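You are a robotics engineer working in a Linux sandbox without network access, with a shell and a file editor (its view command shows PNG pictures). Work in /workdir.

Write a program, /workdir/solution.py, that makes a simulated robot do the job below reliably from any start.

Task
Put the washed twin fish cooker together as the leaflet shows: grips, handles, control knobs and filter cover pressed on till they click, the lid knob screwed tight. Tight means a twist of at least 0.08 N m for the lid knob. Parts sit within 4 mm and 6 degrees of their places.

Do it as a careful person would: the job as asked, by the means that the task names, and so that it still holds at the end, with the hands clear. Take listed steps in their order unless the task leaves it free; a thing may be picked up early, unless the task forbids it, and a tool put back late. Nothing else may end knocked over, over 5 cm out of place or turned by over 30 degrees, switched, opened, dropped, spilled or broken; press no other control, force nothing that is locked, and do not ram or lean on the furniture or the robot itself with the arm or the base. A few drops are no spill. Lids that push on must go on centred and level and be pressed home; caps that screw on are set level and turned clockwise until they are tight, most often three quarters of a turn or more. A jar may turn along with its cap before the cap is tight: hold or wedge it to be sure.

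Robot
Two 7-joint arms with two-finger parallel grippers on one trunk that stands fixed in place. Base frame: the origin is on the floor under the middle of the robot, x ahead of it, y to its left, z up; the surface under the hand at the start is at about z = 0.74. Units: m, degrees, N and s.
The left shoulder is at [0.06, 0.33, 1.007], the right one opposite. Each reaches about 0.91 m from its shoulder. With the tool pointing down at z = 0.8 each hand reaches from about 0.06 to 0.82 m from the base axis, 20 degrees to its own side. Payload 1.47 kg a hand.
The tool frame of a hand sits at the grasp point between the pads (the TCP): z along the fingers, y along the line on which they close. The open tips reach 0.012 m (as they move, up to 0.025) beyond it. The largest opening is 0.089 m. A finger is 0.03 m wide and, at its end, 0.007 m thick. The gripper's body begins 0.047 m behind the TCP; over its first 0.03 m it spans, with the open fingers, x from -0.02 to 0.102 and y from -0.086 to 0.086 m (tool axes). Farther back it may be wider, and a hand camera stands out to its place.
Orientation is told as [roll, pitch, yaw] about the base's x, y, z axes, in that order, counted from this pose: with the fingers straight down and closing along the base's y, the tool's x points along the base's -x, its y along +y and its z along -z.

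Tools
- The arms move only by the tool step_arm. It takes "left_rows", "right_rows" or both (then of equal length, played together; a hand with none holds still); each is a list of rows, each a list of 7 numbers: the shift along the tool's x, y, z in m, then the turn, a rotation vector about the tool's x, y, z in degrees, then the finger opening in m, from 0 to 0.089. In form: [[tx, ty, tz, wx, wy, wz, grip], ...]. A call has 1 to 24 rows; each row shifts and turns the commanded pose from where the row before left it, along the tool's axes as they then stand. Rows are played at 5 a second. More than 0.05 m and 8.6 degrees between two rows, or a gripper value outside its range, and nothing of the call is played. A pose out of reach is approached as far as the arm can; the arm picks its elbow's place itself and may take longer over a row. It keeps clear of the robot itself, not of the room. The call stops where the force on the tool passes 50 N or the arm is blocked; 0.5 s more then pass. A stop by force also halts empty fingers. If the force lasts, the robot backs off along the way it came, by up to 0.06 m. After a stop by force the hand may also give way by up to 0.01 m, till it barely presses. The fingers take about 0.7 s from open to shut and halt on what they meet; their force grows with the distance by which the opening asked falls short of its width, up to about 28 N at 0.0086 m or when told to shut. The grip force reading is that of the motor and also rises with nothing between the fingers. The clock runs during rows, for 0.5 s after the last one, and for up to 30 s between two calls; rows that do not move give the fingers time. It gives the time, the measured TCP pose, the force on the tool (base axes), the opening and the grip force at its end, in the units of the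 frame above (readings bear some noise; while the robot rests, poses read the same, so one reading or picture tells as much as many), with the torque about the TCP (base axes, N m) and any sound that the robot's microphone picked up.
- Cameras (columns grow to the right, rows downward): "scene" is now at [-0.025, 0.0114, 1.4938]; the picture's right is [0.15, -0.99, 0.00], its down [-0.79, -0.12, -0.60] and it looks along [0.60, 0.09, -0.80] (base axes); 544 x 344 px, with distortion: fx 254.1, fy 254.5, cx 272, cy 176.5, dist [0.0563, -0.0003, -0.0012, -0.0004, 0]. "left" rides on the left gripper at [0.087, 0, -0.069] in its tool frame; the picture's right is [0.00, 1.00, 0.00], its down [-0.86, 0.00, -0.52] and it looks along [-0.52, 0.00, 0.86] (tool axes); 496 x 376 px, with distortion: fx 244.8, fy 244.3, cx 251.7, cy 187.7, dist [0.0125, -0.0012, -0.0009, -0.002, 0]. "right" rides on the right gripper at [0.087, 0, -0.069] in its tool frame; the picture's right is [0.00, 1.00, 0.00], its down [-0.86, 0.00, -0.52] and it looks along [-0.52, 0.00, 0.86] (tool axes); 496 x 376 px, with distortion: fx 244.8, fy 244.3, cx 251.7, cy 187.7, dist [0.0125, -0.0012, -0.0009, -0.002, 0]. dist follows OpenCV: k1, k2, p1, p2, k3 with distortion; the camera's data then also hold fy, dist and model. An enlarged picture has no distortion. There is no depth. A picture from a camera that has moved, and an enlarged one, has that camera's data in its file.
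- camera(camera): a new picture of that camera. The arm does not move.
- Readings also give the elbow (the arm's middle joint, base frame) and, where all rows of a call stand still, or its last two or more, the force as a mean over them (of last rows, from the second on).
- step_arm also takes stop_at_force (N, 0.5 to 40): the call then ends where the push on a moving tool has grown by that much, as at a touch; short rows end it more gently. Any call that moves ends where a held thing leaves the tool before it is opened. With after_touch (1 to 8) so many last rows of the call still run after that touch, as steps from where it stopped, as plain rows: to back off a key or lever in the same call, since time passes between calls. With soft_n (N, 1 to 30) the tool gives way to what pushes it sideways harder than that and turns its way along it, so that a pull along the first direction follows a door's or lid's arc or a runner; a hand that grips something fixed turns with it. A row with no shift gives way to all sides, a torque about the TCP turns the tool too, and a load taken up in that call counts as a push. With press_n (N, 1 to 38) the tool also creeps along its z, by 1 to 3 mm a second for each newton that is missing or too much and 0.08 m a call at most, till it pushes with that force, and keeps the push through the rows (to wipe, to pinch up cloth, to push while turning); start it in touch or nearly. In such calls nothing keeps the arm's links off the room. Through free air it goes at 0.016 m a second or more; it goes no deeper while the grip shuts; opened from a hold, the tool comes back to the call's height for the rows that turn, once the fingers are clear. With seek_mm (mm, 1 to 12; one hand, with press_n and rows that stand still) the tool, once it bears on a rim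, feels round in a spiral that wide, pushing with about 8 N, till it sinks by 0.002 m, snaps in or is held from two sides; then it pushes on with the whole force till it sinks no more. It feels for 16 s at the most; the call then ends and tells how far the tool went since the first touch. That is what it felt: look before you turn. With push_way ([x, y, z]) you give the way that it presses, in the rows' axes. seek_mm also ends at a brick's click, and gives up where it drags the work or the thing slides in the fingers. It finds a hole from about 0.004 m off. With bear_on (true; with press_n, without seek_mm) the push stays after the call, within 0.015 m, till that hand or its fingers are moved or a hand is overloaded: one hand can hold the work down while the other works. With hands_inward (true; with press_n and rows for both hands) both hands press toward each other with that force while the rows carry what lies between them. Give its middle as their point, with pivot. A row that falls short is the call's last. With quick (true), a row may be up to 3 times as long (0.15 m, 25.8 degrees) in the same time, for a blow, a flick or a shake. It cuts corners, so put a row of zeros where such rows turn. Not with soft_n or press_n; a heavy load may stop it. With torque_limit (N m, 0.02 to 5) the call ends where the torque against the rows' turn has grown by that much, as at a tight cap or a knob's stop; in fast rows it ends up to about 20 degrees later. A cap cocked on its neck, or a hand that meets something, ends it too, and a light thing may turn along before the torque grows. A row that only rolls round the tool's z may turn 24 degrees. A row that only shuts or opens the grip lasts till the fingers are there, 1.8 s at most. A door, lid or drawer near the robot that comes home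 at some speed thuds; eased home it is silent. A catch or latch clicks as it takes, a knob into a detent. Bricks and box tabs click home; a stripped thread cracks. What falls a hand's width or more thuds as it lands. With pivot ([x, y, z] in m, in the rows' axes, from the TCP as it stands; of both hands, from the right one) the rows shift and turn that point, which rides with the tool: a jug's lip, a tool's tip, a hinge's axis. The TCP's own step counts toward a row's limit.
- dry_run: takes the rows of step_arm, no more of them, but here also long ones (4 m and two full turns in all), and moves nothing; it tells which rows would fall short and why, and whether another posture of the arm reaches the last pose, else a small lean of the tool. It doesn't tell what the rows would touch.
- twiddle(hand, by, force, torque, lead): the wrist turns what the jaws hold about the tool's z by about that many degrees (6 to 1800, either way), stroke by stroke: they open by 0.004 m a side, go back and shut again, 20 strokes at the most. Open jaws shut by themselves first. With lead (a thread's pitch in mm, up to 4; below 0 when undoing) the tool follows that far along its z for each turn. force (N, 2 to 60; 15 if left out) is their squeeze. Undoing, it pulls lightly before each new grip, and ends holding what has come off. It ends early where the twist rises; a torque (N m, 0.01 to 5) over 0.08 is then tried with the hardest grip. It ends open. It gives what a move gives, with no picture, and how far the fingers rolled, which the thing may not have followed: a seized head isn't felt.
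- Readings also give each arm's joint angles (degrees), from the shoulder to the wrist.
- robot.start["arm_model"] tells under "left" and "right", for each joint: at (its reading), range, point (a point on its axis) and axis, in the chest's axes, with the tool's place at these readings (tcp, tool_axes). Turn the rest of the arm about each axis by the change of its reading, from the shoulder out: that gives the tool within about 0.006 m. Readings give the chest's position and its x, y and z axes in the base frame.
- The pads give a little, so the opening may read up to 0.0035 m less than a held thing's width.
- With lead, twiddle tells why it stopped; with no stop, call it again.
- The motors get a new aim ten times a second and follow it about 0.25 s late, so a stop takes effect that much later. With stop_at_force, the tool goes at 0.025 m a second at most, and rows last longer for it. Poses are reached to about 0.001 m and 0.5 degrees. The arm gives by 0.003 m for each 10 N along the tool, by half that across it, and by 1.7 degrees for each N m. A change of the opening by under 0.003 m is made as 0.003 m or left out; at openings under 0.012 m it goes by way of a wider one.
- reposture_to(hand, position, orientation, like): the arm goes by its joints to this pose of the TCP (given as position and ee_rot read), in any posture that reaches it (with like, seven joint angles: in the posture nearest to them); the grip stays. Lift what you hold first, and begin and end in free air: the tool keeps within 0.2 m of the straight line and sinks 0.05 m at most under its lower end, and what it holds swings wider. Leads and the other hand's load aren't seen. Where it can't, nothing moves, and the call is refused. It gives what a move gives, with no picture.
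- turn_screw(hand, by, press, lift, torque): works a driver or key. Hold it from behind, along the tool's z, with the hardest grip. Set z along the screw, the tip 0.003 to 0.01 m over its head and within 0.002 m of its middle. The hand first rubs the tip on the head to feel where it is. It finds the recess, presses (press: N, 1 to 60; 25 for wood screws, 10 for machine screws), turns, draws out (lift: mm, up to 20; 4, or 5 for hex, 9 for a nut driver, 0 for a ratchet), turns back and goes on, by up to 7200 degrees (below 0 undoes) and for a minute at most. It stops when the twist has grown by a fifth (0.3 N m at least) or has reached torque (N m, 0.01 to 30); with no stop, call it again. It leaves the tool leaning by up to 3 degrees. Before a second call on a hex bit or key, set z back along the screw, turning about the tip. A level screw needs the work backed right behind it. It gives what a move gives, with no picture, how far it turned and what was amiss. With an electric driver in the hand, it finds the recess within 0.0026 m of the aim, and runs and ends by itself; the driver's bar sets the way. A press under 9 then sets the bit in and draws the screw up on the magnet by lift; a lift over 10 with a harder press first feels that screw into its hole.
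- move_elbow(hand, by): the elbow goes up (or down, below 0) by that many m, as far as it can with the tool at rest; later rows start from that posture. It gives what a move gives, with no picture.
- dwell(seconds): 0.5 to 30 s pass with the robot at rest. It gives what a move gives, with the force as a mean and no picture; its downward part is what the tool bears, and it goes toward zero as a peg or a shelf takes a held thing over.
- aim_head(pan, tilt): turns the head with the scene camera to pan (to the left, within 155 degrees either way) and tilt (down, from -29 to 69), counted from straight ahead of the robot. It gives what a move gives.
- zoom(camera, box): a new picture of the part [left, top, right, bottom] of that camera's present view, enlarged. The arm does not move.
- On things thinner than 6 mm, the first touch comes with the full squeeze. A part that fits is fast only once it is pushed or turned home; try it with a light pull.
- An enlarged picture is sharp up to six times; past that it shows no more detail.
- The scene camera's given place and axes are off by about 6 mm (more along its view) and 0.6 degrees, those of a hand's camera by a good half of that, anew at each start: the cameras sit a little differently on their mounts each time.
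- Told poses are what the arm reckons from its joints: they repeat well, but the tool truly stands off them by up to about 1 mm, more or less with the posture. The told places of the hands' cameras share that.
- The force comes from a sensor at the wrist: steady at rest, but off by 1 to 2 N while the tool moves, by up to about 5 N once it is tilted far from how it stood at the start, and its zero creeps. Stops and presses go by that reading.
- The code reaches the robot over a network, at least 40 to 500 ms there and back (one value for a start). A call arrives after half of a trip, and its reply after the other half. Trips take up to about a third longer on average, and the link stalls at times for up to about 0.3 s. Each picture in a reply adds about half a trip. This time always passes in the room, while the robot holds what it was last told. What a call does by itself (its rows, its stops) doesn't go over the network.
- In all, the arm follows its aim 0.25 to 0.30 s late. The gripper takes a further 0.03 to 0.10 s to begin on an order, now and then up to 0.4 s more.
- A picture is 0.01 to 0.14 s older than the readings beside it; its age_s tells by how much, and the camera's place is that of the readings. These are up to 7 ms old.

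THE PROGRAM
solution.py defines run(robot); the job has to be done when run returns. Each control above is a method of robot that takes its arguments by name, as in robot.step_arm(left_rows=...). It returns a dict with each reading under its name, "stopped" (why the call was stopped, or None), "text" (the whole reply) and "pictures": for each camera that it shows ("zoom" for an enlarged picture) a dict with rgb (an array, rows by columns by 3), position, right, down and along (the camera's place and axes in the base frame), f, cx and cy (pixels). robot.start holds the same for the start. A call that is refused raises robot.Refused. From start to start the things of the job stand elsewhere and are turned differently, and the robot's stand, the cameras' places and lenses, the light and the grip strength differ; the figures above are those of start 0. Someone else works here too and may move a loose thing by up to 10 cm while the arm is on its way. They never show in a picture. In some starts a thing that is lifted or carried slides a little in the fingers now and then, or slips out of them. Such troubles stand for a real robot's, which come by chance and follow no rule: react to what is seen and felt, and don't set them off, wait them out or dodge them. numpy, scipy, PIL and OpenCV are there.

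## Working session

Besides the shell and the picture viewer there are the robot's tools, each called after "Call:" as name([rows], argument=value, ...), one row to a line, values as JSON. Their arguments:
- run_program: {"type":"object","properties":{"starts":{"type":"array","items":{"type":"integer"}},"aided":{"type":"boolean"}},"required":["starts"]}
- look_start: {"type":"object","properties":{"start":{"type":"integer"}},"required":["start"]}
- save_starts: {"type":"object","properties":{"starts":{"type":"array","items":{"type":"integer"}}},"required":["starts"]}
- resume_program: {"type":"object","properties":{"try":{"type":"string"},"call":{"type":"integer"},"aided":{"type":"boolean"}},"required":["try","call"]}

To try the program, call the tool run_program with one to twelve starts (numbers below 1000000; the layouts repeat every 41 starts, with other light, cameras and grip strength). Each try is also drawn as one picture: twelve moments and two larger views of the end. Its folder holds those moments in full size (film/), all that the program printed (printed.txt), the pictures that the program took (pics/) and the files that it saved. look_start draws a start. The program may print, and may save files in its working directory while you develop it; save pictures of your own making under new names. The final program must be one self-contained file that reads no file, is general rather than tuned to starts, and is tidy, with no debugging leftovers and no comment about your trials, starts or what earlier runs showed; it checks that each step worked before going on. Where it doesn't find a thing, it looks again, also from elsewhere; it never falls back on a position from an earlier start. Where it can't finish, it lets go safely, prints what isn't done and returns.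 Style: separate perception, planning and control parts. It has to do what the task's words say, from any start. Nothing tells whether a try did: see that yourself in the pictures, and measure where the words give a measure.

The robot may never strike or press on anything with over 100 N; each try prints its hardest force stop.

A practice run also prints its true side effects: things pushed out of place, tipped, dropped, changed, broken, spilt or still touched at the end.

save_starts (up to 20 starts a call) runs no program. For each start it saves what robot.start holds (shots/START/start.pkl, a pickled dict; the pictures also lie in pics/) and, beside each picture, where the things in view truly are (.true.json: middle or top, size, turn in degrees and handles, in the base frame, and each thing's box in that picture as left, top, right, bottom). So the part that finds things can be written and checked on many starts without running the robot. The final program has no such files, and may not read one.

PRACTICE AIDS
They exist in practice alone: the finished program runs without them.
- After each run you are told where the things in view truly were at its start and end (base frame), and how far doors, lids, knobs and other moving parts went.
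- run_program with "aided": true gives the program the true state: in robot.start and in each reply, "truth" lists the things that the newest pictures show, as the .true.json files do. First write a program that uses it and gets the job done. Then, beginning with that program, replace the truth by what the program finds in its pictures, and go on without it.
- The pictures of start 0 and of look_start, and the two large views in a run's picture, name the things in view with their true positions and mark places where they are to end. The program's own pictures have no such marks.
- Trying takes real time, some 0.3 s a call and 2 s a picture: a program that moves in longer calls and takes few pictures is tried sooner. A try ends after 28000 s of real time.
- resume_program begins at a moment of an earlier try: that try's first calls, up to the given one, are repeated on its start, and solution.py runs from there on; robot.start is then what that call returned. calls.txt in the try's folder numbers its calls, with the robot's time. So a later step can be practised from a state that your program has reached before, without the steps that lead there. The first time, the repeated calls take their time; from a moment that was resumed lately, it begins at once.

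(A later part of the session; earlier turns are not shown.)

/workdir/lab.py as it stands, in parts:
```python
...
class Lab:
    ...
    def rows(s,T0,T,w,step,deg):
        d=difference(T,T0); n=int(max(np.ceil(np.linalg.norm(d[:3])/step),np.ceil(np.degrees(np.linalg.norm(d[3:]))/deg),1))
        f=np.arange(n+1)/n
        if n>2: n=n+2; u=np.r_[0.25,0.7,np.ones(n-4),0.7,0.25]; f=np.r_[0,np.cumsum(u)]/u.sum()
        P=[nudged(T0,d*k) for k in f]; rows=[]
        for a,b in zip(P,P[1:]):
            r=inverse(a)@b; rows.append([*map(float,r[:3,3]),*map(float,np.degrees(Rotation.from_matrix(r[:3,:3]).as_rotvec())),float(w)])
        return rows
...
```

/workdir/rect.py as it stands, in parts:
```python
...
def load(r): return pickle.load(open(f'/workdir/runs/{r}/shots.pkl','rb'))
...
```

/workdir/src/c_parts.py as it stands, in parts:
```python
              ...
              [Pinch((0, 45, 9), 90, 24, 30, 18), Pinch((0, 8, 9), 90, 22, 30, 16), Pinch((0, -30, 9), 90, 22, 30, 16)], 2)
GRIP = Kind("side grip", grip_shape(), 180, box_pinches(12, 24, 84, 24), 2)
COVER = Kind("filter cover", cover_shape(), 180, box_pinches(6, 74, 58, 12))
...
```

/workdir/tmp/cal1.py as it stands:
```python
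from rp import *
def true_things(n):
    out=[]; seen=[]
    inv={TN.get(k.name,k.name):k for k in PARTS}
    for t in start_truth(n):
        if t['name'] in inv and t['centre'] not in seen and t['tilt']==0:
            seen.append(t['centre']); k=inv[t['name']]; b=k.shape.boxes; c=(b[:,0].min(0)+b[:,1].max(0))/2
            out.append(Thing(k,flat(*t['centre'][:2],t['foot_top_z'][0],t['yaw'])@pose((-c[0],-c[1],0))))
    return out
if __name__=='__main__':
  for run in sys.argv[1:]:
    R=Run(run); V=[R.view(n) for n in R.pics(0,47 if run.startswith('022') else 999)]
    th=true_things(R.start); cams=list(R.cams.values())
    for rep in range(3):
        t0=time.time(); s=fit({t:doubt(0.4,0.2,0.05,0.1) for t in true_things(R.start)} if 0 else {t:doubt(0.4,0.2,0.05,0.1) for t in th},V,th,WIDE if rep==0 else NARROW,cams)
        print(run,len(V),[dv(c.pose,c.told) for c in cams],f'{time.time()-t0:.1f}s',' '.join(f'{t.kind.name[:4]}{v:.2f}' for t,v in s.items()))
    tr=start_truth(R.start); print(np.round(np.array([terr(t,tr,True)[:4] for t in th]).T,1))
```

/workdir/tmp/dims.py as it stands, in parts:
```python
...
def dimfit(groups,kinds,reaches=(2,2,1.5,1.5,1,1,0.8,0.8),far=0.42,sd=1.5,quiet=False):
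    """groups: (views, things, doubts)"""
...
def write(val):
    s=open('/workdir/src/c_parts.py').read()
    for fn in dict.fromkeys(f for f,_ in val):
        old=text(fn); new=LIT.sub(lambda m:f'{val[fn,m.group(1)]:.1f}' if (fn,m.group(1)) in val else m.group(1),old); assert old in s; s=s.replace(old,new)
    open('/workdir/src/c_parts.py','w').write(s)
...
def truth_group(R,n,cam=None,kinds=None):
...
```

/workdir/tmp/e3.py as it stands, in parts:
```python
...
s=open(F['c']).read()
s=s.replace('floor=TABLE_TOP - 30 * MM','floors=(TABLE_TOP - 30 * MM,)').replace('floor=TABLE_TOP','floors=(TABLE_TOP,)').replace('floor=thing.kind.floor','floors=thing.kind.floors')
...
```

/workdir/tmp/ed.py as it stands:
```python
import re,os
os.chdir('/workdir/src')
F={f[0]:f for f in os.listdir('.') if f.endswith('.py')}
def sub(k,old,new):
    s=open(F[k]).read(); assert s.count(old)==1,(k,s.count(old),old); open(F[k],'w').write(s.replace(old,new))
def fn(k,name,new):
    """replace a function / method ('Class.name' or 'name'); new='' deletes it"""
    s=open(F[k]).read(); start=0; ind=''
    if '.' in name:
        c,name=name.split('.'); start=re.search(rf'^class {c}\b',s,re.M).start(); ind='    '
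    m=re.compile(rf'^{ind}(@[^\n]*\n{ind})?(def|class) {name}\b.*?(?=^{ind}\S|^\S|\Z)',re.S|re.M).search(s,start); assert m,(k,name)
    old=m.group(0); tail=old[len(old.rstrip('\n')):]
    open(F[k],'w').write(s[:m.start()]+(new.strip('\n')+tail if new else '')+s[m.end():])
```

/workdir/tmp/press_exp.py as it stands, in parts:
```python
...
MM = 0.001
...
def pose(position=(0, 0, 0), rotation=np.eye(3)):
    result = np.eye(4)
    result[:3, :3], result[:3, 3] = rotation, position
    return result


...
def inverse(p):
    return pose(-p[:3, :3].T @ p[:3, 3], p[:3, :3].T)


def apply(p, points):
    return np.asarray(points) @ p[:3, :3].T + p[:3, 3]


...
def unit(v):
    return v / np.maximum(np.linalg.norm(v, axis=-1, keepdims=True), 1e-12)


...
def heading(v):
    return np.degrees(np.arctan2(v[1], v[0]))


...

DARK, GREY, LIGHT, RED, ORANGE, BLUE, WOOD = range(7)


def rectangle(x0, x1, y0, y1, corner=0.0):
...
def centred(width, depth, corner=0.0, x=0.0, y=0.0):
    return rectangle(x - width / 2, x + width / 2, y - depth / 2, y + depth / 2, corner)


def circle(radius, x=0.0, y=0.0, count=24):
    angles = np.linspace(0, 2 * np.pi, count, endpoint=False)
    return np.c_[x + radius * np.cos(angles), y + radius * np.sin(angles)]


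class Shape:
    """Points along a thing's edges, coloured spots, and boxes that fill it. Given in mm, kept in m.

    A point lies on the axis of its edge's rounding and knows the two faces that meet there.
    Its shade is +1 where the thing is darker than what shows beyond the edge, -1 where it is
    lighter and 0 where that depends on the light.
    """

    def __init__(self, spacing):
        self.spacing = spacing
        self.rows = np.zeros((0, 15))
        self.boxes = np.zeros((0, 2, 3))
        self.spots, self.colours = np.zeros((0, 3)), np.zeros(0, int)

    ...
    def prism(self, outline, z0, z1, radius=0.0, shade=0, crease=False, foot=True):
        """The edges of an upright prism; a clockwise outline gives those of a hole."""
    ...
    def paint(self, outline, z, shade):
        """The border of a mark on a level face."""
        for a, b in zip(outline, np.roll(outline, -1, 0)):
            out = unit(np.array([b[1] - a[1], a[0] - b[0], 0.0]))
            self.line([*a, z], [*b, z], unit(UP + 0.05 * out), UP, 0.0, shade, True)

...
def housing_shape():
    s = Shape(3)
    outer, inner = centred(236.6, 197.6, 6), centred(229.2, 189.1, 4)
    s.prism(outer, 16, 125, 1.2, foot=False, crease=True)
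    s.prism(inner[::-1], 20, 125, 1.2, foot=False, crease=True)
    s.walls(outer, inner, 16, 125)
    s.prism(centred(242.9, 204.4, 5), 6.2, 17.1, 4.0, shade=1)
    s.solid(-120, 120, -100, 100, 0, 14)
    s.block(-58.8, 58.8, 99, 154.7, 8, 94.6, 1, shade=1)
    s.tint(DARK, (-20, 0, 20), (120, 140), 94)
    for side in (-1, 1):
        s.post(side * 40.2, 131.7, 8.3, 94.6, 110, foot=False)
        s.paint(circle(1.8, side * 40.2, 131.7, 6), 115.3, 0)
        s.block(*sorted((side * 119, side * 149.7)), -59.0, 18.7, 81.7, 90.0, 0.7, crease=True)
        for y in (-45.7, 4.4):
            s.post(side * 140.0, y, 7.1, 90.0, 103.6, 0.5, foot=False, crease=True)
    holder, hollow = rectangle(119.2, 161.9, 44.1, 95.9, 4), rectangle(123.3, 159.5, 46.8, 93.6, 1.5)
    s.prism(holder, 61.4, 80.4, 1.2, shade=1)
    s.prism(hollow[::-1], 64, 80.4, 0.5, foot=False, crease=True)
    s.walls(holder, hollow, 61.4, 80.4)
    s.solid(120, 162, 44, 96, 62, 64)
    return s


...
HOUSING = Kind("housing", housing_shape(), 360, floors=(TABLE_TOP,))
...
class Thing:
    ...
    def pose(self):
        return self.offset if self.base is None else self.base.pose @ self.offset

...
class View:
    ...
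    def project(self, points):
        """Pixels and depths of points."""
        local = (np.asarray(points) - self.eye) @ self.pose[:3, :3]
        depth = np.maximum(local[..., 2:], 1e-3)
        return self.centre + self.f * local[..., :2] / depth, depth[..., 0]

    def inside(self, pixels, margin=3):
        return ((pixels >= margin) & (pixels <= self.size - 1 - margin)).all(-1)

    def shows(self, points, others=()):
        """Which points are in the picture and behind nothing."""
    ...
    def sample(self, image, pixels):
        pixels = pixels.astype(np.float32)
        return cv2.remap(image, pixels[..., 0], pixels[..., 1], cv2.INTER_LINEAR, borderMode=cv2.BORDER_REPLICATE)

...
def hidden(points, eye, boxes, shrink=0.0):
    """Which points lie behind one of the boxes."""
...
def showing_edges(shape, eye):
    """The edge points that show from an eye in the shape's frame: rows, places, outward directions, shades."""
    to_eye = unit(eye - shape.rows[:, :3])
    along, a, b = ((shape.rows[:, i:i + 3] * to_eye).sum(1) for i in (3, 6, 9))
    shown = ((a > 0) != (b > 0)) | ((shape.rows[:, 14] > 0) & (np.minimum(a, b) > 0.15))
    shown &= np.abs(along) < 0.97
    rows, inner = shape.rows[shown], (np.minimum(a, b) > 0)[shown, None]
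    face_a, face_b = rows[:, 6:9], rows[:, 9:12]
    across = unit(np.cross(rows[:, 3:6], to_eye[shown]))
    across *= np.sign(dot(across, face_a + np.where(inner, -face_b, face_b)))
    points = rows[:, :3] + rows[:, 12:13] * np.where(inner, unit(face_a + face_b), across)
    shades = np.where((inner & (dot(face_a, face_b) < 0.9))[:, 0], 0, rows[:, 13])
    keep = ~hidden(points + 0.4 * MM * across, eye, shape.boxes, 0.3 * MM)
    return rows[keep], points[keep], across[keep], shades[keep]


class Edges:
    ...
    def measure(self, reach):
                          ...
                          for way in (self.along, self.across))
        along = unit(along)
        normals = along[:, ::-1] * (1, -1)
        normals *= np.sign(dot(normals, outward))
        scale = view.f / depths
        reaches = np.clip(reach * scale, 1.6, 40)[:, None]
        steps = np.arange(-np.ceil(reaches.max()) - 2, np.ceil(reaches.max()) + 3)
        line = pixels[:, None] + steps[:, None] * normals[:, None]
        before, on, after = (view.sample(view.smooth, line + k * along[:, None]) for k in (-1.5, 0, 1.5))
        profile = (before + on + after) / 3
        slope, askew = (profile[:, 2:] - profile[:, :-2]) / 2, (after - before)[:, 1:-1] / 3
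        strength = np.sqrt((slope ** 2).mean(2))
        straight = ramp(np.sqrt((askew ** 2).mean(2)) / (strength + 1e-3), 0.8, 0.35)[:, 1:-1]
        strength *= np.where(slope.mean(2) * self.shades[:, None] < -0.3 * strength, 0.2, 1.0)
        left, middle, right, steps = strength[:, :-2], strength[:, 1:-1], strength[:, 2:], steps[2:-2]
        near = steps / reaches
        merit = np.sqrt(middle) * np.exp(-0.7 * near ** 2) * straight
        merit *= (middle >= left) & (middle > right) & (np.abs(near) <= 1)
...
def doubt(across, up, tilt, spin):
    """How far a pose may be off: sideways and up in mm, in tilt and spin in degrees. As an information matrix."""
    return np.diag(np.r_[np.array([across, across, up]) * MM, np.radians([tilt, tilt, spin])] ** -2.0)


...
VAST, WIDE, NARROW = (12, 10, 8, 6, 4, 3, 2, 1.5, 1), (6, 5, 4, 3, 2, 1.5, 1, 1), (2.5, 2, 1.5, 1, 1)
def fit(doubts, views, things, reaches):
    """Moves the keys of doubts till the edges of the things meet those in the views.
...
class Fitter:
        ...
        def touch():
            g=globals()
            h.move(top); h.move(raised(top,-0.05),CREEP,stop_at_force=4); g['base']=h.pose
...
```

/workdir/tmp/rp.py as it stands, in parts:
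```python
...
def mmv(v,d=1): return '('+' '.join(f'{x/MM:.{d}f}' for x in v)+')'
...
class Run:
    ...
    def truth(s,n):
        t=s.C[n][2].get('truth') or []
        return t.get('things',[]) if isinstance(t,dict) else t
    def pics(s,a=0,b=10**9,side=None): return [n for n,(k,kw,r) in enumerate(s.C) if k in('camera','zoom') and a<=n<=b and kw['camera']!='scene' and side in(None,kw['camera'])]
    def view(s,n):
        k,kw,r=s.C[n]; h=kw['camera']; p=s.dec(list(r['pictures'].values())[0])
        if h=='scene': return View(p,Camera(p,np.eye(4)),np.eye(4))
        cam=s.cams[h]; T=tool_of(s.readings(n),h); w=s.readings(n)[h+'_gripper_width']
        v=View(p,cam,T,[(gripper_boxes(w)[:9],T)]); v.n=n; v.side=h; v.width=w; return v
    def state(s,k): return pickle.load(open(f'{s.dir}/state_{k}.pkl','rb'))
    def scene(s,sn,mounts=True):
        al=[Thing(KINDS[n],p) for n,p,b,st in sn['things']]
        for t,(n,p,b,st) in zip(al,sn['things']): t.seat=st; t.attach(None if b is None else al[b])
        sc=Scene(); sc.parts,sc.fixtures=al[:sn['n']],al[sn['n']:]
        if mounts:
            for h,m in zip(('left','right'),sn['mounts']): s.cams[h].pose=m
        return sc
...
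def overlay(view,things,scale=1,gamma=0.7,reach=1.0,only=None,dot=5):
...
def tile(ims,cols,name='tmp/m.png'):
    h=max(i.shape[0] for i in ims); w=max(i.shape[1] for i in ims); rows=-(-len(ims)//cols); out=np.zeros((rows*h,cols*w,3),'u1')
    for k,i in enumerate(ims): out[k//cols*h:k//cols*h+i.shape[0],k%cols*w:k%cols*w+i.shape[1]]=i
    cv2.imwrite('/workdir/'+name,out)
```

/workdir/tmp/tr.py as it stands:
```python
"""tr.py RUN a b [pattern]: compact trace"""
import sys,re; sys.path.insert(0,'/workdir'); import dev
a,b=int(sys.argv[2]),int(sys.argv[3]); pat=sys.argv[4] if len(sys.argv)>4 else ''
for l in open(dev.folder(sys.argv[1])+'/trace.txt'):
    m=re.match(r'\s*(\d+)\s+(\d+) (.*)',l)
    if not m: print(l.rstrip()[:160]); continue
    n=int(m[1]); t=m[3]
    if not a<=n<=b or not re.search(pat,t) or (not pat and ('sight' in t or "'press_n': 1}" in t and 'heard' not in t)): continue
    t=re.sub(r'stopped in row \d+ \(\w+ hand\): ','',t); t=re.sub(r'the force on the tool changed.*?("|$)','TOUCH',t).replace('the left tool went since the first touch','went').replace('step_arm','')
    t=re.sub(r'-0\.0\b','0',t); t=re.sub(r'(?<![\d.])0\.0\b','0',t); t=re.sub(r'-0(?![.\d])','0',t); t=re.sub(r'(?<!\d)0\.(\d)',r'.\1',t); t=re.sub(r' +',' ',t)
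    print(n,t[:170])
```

View /workdir/tmp/m.png

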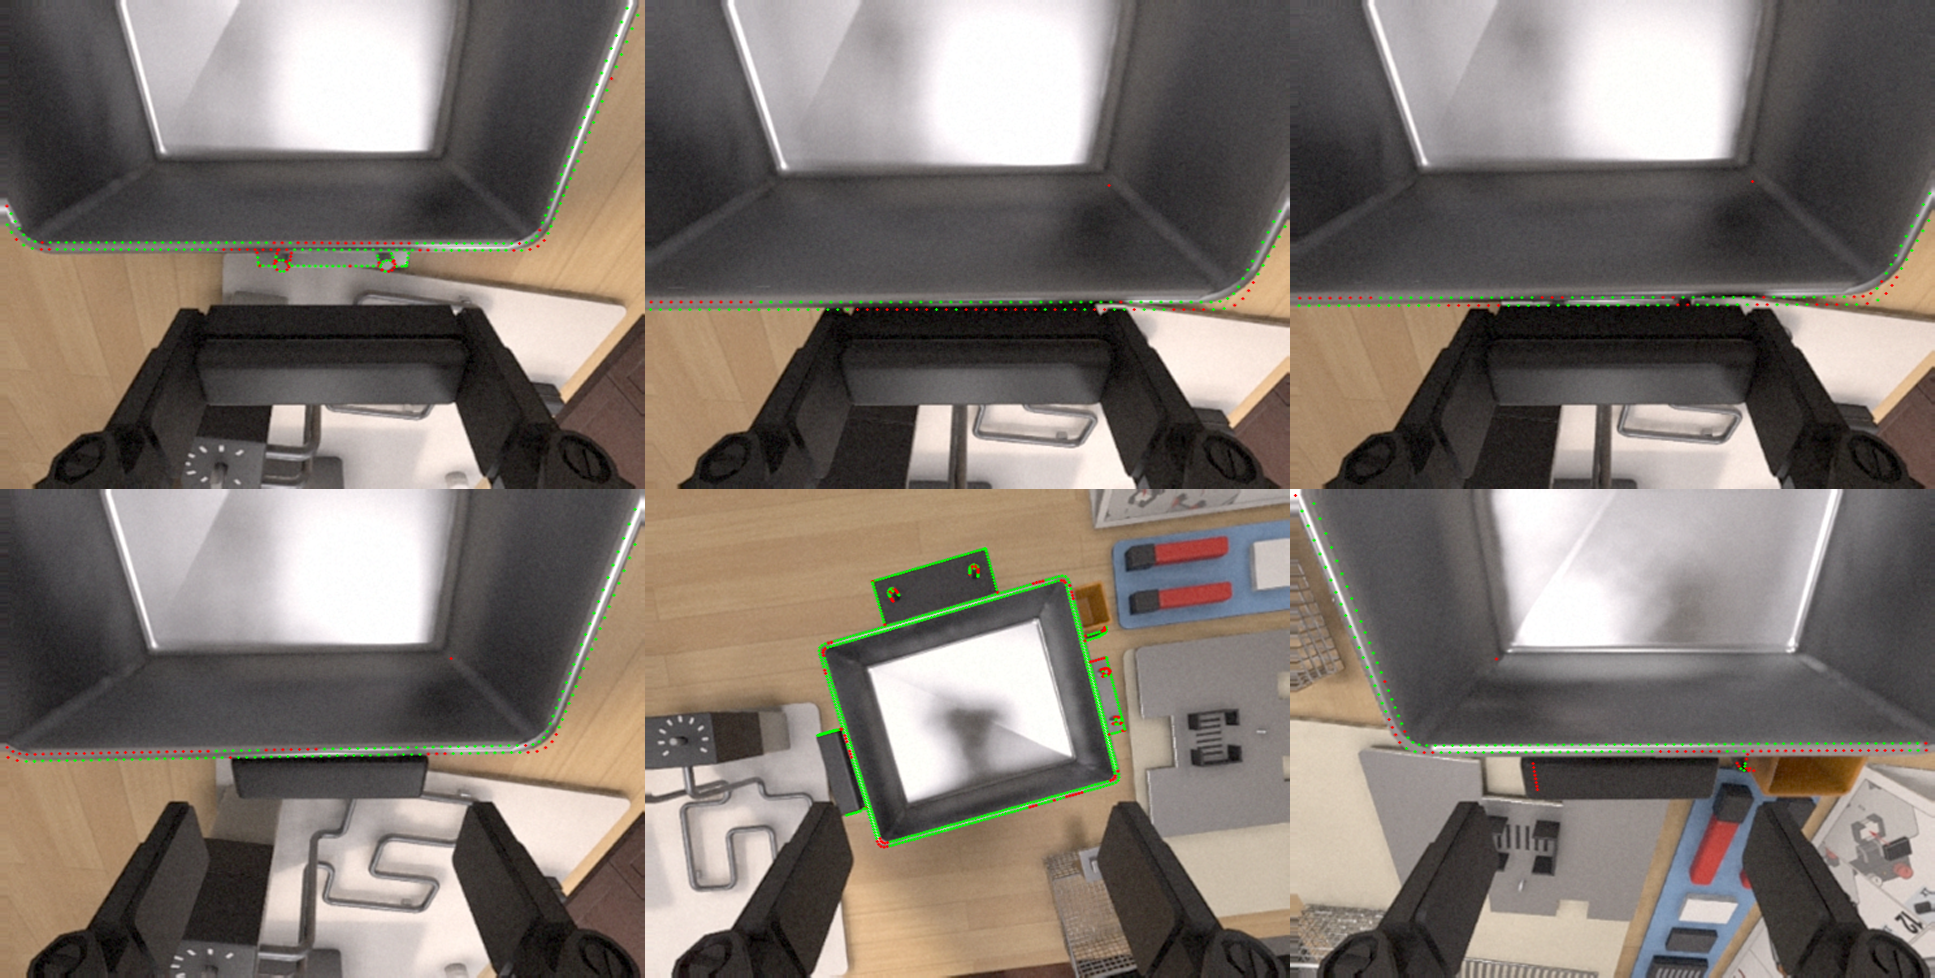

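```bash
cd /workdir
cat > tmp/e1.py <<'E'
from ed import *
sub('d',"""    keep = ~hidden(points + 0.4 * MM * across, eye, shape.boxes, 0.3 * MM)
""","""    unrounded = rows[:, :3] + 1.42 * rows[:, 12:13] * unit(face_a + face_b)
    keep = ~hidden(unrounded + 0.4 * MM * across, eye, shape.boxes, 0.3 * MM)
""")
sub('c',"centred(236.6, 197.6, 6), centred(229.2, 189.1, 4)","centred(236.6, 197.6, 14.0), centred(229.2, 189.1, 10.0)")
sub('c',"""    s.prism(outer, 16, 125, 1.2, foot=False, crease=True)
    s.prism(inner[::-1], 20, 125, 1.2, foot=False, crease=True)
""","""    s.prism(outer, 16, 125.0, 2.0, foot=False)
    s.prism(inner[::-1], 20, 125.0, 2.01, foot=False)
    s.paint(centred(215.0, 175.0), 19.0, 0)
""")
sub('c',"centred(242.9, 204.4, 5)","centred(242.9, 204.4, 16.0)")
E
cd tmp; python e1.py; cat > df5.py <<'E'
from dims import *
G=[]
for run,last in (('024_start0',160),('024_start4',190),('023',150)):
    R=Run(run); R.scene(R.state(1)); c=R.cams['left']
    for n in R.pics(15,last,'left'):
        if not any(v[0]==n for l in R.looks for v in l[2]): continue
        g=truth_group(R,n,kinds=[HOUSING])
        if g[2] and np.linalg.norm(list(g[2])[0].middle-g[0][0].eye)<0.42 and g[0][0].shows(list(g[2])[0].corners).mean()>0.2:
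            g[0][0].R=R; G.append(g)
print(len(G))
val=dimfit(G,[HOUSING],(3,3,2,2,1.5,1.5,1,1,0.8,0.8),sd=2.0); pickle.dump(val,open('val.pkl','wb'))
ims=[overlay(g[0][0],g[1],1.3,only=list(g[2]),dot=7) for g in G[2::len(G)//6][:6]]
tile(ims,3)
E
python df5.py
```

```text
54
housing_shape 236.6>236.9? 197.6>196.8? 14.0>15.2?? 229.2>229.9??? 189.1>191.4??? 10.0>10.7??? 125.0>125.7?? 2.0>1.4??? 2.01>2.6??? 215.0>218.0 175.0>179.1 19.0>17.5? 242.9>244.6??? 204.4>202.5??? 16.0>15.3??? 6.2>6.3??? 17.1>16.9??? 4.0>4.4??? 58.8>59.3 154.7>155.2 94.6>94.6? 40.2>40.1 131.7>132.4 8.3>8.1 115.3>115.4?? 149.7>150.6 59.0>59.0 18.7>18.8 81.7>81.6? 90.0>91.0? 45.7>45.9 4.4>4.7 140.0>141.1 7.1>7.3 103.6>103.4? 119.2>118.8?? 161.9>161.6 44.1>44.7 95.9>95.6 123.3>121.8? 159.5>160.6 46.8>46.4 93.6>94.7? 61.4>60.2?? 80.4>81.7?
['(0.7 -1.9 3.6)[-0.2 -0.0 0.2]', '(6.5 1.4 -2.9)[0.1 0.6 0.2]', '(0.3 -1.4 4.1)[-0.1 0.2 0.1]']
{'housin': 0.550000011920929}
```

View /workdir/tmp/m.png

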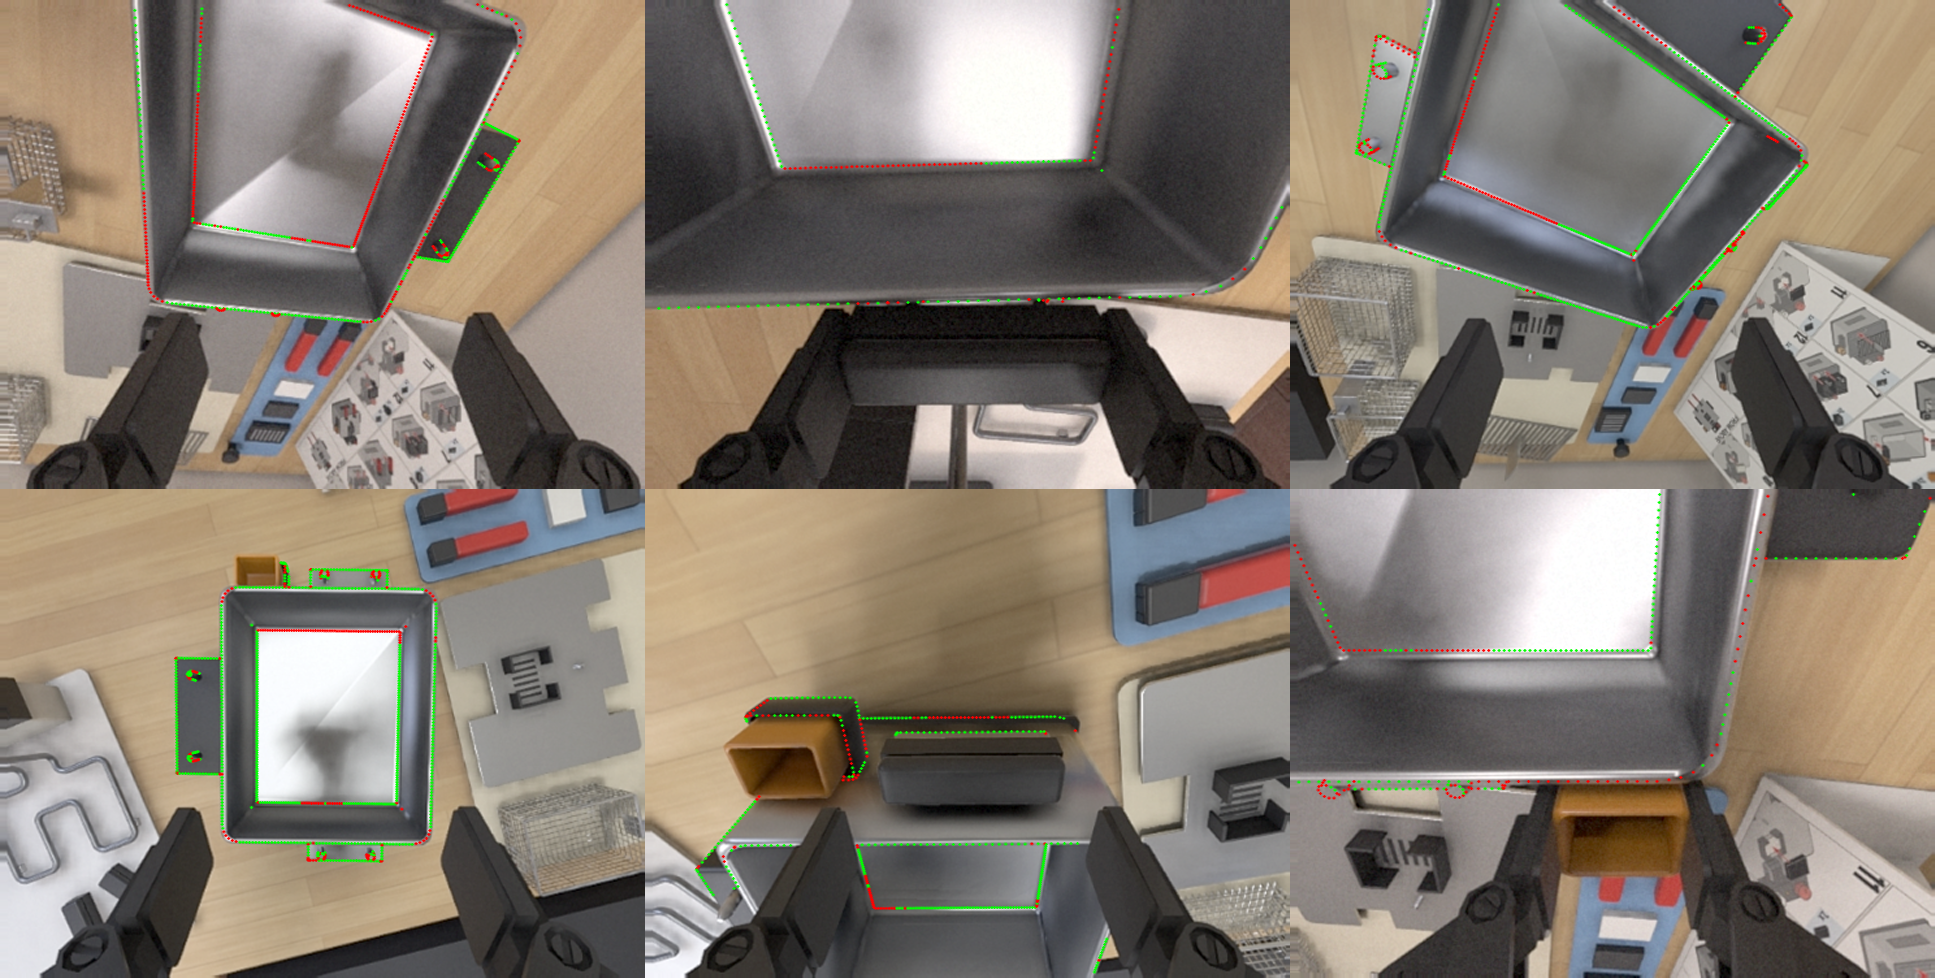

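```bash
cd /workdir/tmp; cat > g2.py <<'E'
from dims import *
ims=[]
for run,n in (('023',None),('024_start0',65),('024_start0',113),('024_start4',None),('024_start0',123)):
    R=Run(run); R.scene(R.state(1))
    if n is None: n=[l for l in R.looks if l[0]=='gauge housing'][1][2][0][0]
    g=truth_group(R,n,kinds=[HOUSING]); v=g[0][0]; H=list(g[2])[0]
    fit({H:doubt(0.5,0.1,0.03,0.3)},[v],g[1],NARROW)
    print(run,n,mmv(apply(inverse(H.pose),v.eye),0),[t['size'] for t in R.truth(n) if 'housing' in t['name']])
    for sx,sy in itertools.product((-1,1),(-1,1)):
        xs,ys=np.meshgrid(np.arange(90,130,0.1)*sx,np.arange(70,110,0.1)*sy)
        P=apply(H.pose,np.dstack([xs,ys,np.full_like(xs,123)])*MM); px=v.project(P)[0]
        if v.inside(px).mean()<0.7 or not v.shows(P[300:301,300])[0]: continue
        im=np.ascontiguousarray(v.sample(v.rgb,px)[...,::-1])
        for k in range(0,400,50):
            for j in range(0,400,50): cv2.circle(im,(k,j),1,(0,0,255),-1)
        cv2.putText(im,f'{n} {sx} {sy}',(5,20),0,0.6,(0,255,0),1); ims.append(im)
tile(ims[:12],4)
E
python g2.py
```

```text
023 84 (56 69 201) [[0.313, 0.258, 0.125]]
024_start0 65 (54 69 200) [[0.313, 0.258, 0.125]]
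024_start0 113 (-51 -20 219) [[0.313, 0.258, 0.125]]
024_start4 67 (234 71 206) [[0.313, 0.258, 0.125]]
024_start0 123 (1 1 420) [[0.313, 0.258, 0.125]]
```

View /workdir/tmp/m.png

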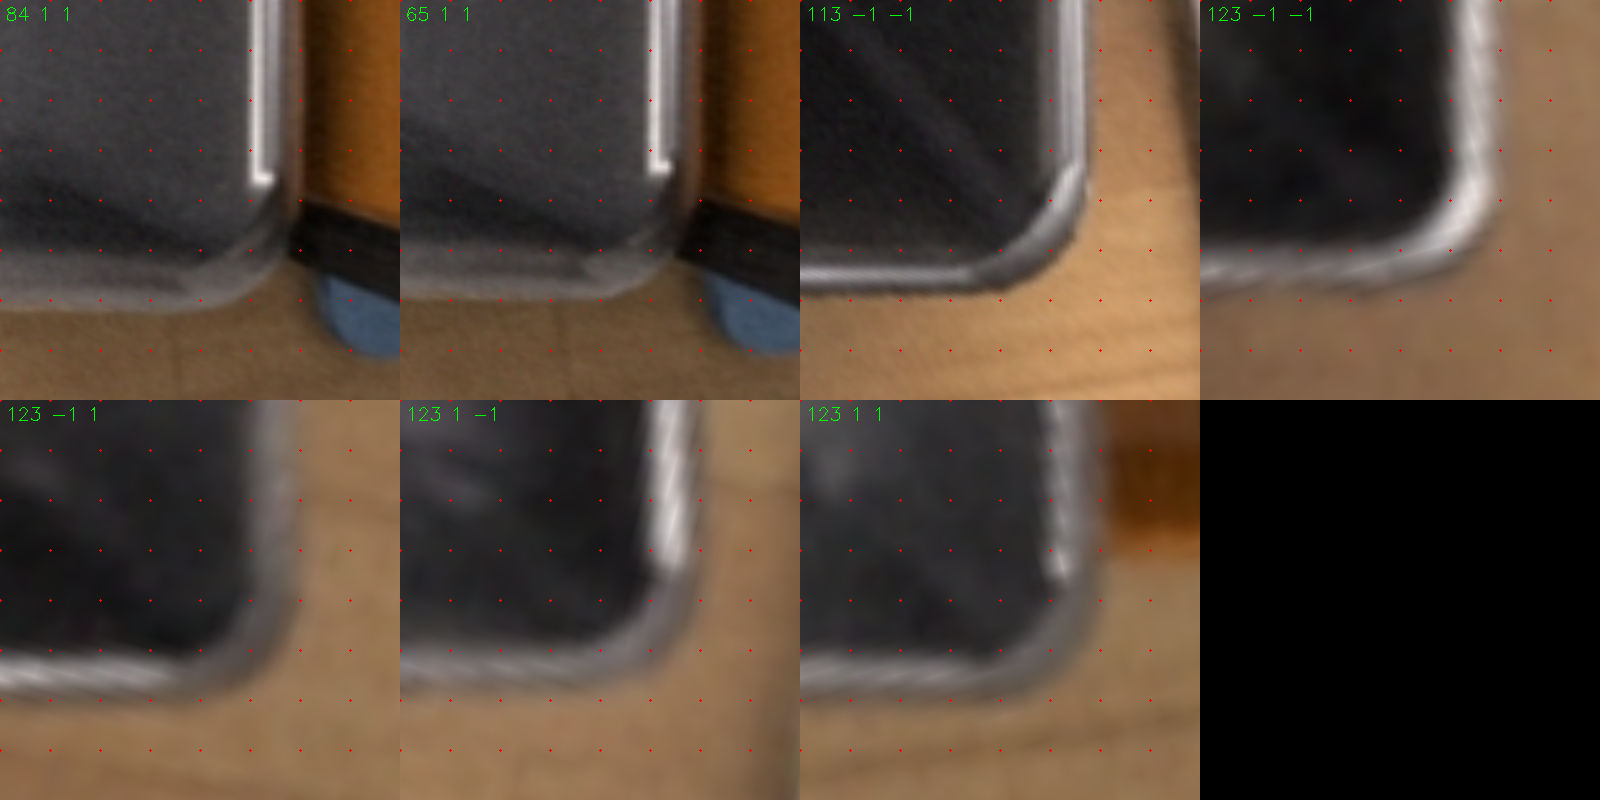

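```bash
cd /workdir/tmp; cat > e2.py <<'E'
from ed import *
sub('b',"DARK, GREY, LIGHT, RED, ORANGE, BLUE, WOOD = range(7)\n","DARK, GREY, LIGHT, RED, ORANGE, BLUE, WOOD = range(7)\nSHINY = 2\n")
sub('b',"lighter and 0 where that depends on the light.","lighter, 0 where that depends on the light, and SHINY where glints leave only the hue to go by.")
sub('d',"""        before, on, after = (view.sample(view.smooth, line + k * along[:, None]) for k in (-1.5, 0, 1.5))
""","""        colours = np.array([view.sample(view.smooth, line + k * along[:, None]) for k in (-1.5, 0, 1.5)])
        before, on, after = colours - colours.mean(3, keepdims=True) * (self.shades == SHINY)[:, None, None]
""")
sub('c',"centred(236.6, 197.6, 14.0), centred(229.2, 189.1, 10.0)","centred(240.0, 200.0, 12.0), centred(230, 190, 7)")
sub('c',"""    s.prism(outer, 16, 125.0, 2.0, foot=False)
    s.prism(inner[::-1], 20, 125.0, 2.01, foot=False)
    s.paint(centred(215.0, 175.0), 19.0, 0)
""","""    s.prism(outer, 16, 125, 2.0, SHINY, foot=False)
""")
sub('c',"centred(242.9, 204.4, 16.0)","centred(244.5, 204.5, 14.0)")
E
python e2.py; python df5.py
```

```text
54
housing_shape 240.0>239.9? 200.0>199.3? 12.0>11.2? 2.0>2.3?? 244.5>244.2??? 204.5>204.6??? 14.0>12.3??? 6.2>7.1??? 17.1>17.7??? 4.0>4.3??? 58.8>59.2 154.7>155.1 94.6>94.5? 40.2>40.0 131.7>132.2 8.3>8.1 115.3>115.4?? 149.7>150.7 59.0>59.1 18.7>19.5 81.7>82.1? 90.0>89.8? 45.7>45.7 4.4>4.8 140.0>140.8 7.1>7.1 103.6>103.2? 119.2>119.1?? 161.9>161.3 44.1>44.8 95.9>95.8 123.3>121.5? 159.5>160.3 46.8>46.7 93.6>94.6? 61.4>60.0?? 80.4>81.1?
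['(0.3 -2.0 4.2)[-0.2 0.1 0.2]', '(6.2 0.8 -2.0)[-0.0 0.6 0.3]', '(1.0 -1.4 4.8)[-0.1 -0.1 0.3]']
{'housin': 0.5400000214576721}
```

View /workdir/tmp/m.png

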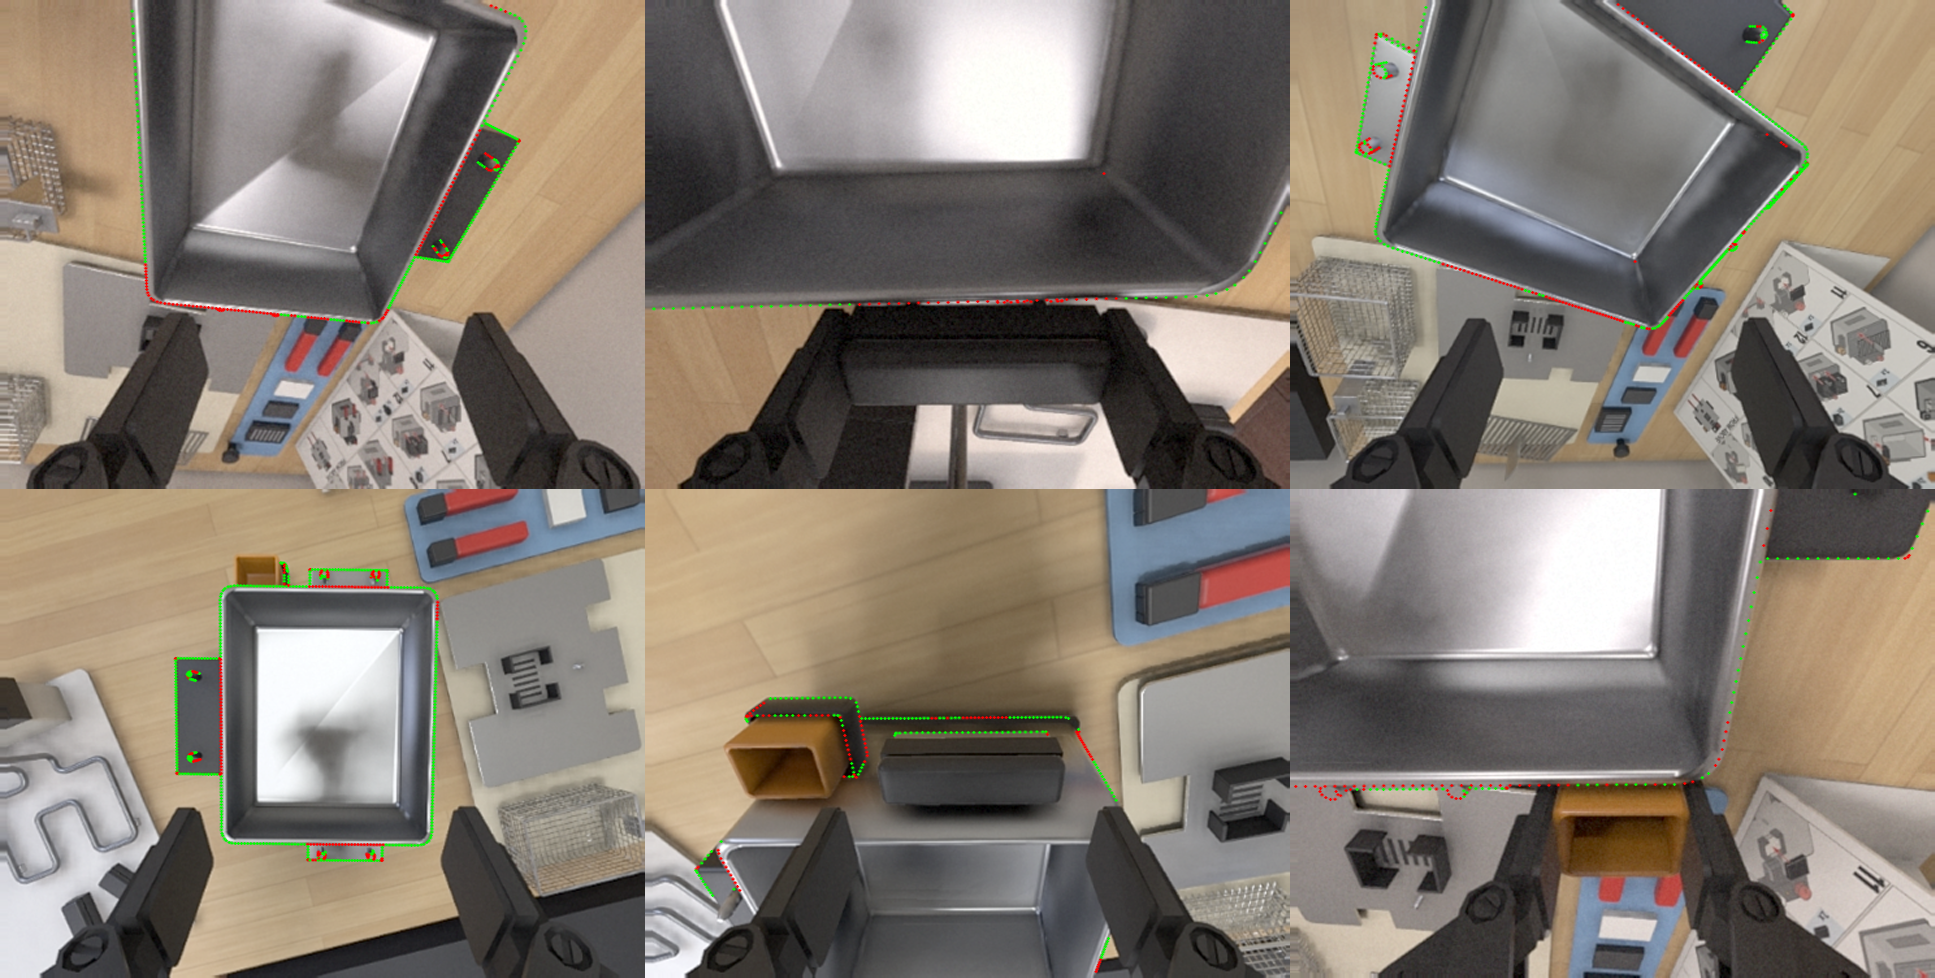

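```bash
cd /workdir/tmp; python - <<'E'
from dims import *
val=pickle.load(open('val.pkl','rb'))
keep={k:v for k,v in val.items() if k[1] not in ('240.0','200.0','12.0','2.0','244.5','204.5','14.0','6.2','17.1','4.0','123.3','159.5','93.6','46.8','61.4','80.4','119.2','161.9','44.1','95.9')}
write(keep)
for run in ('024_start0','024_start4','023'):
    R=Run(run)
    for n in R.pics(150)[::-1]:
        T=R.truth(n); g=[t for t in T if t['name']=='side grip']; h=[t for t in T if 'housing' in t['name']]
        if len(g)==2 and h:
            d=np.subtract(g[0]['centre'],g[1]['centre']); print(run,n,np.linalg.norm(d),h[0]['yaw'],heading(d)); break
E
sed -n 6,26p ../src/c_parts.py; ls -t *.py | head -30 | tr '\n' ' '
```

```text
024_start0 1287 0.28086295590554483 -82.0 -81.81219798809552
024_start4 397 0.279308073639127 -17.0 -17.07256536061866
023 651 0.2795961373123742 -82.0 -82.18868726191936

def housing_shape():
    s = Shape(3)
    outer, inner = centred(240.0, 200.0, 12.0), centred(230, 190, 7)
    s.prism(outer, 16, 125, 2.0, SHINY, foot=False)
    s.walls(outer, inner, 16, 125)
    s.prism(centred(244.5, 204.5, 14.0), 6.2, 17.1, 4.0, shade=1)
    s.solid(-120, 120, -100, 100, 0, 14)
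    s.block(-59.2, 59.2, 99, 155.1, 8, 94.5, 1, shade=1)
    s.tint(DARK, (-20, 0, 20), (120, 140), 94)
    for side in (-1, 1):
        s.post(side * 40.0, 132.2, 8.1, 94.5, 110, foot=False)
        s.paint(circle(1.8, side * 40.0, 132.2, 6), 115.4, 0)
        s.block(*sorted((side * 119, side * 150.7)), -59.1, 19.5, 82.1, 89.8, 0.7, crease=True)
        for y in (-45.7, 4.8):
            s.post(side * 140.8, y, 7.1, 89.8, 103.2, 0.5, foot=False, crease=True)
    holder, hollow = rectangle(119.2, 161.9, 44.1, 95.9, 4), rectangle(123.3, 159.5, 46.8, 93.6, 1.5)
    s.prism(holder, 61.4, 80.4, 1.2, shade=1)
    s.prism(hollow[::-1], 64, 80.4, 0.5, foot=False, crease=True)
    s.walls(holder, hollow, 61.4, 80.4)
    s.solid(120, 162, 44, 96, 62, 64)
e2.py g2.py df5.py e1.py g1.py stiff.py press_exp.py free.py tr.py e3.py df4.py f1.py df1.py dims.py rp.py cal1.py ed.py df3.py df2.py v1.py cal4.py cal3.py cal2.py show.py plantest.py d2.py d1.py mkscenes.py t5.py t4.py 
```

```bash
cd /workdir; python tmp/tr.py 024_start0 165 200 | head -30; echo; grep -n "STEP [345] " runs/024_start4/trace.txt runs/023_start0/trace.txt | cut -c1-80
```

```text
168  gripped 13.5 27.6 [-.9, -.3, .7]
172  load .69 (-4.9 .8 5.4)[-.6 -.2 -.2] ERR(3 6 -2)y0t0/1
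178  > (510.1 249.7 890.7) F [2.1, .1, -4.2] w 14.0 ["TOUCH]
178  landed False (1.7 .3 25.4)[.2 -.3 0]
179  > {'press_n': 8, 'seek_mm': 5} (505.5 251.4 868.0) F [-.4, 0, -1.9] w 14.0 ['went: [-.0045, .0016, -.0226]', 'it sank and bears again, or is held from two sides; the com
180  landed True (-1.3 4.0 13.1)[5.1 .1 0]
185  gauge housing .77 (-1.1 .1 0)[0 0 0]ERR(1 1 0)y0t0/0
185  gauge pot .70 (-.5 0 0)[0 0 -.1]ERR(0 1 0)y0t0/0 seat (-.1 -.5 0)[0 0 -.1]
188  gauge housing .68 (.1 -.3 0)[0 0 -.1]ERR(1 1 0)y0t0/0
188  gauge pot .86 (.1 0 0)[0 0 .1]ERR(0 0 0)y0t0/0 seat (-.1 -.4 0)[0 0 0]
188 STEP 4 heater real 361s
188  plan left FINAL hold (0 88 122)y180t180 tilt 0 open 70/48 to (644 271 772)y-82t0 .4s
191  measure heater .66 (523 561 748)y-92t0 (.1 .2 .2)[0 -.3 .2] ERR(-1 0 0)y0t0/0
194  measure heater .65 (523 561 748)y-92t0 (-.1 .2 0)[0 .2 -.2] ERR(-1 0 0)y0t0/0
199  gripped 48.0 27.8 [1.2, -.2, 1.9]

runs/024_start4/trace.txt:131: 172   326 STEP 3 pot real 326s
runs/024_start4/trace.txt:147: 205   409 STEP 4 heater real 409s
runs/024_start4/trace.txt:162: 234   465 STEP 5 red knob real 461s
runs/023_start0/trace.txt:121: 152   251 STEP 3 pot real 237s
runs/023_start0/trace.txt:140: 189   315 STEP 4 heater real 298s
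runs/023_start0/trace.txt:166: 233   385 STEP 5 red knob real 371s
```

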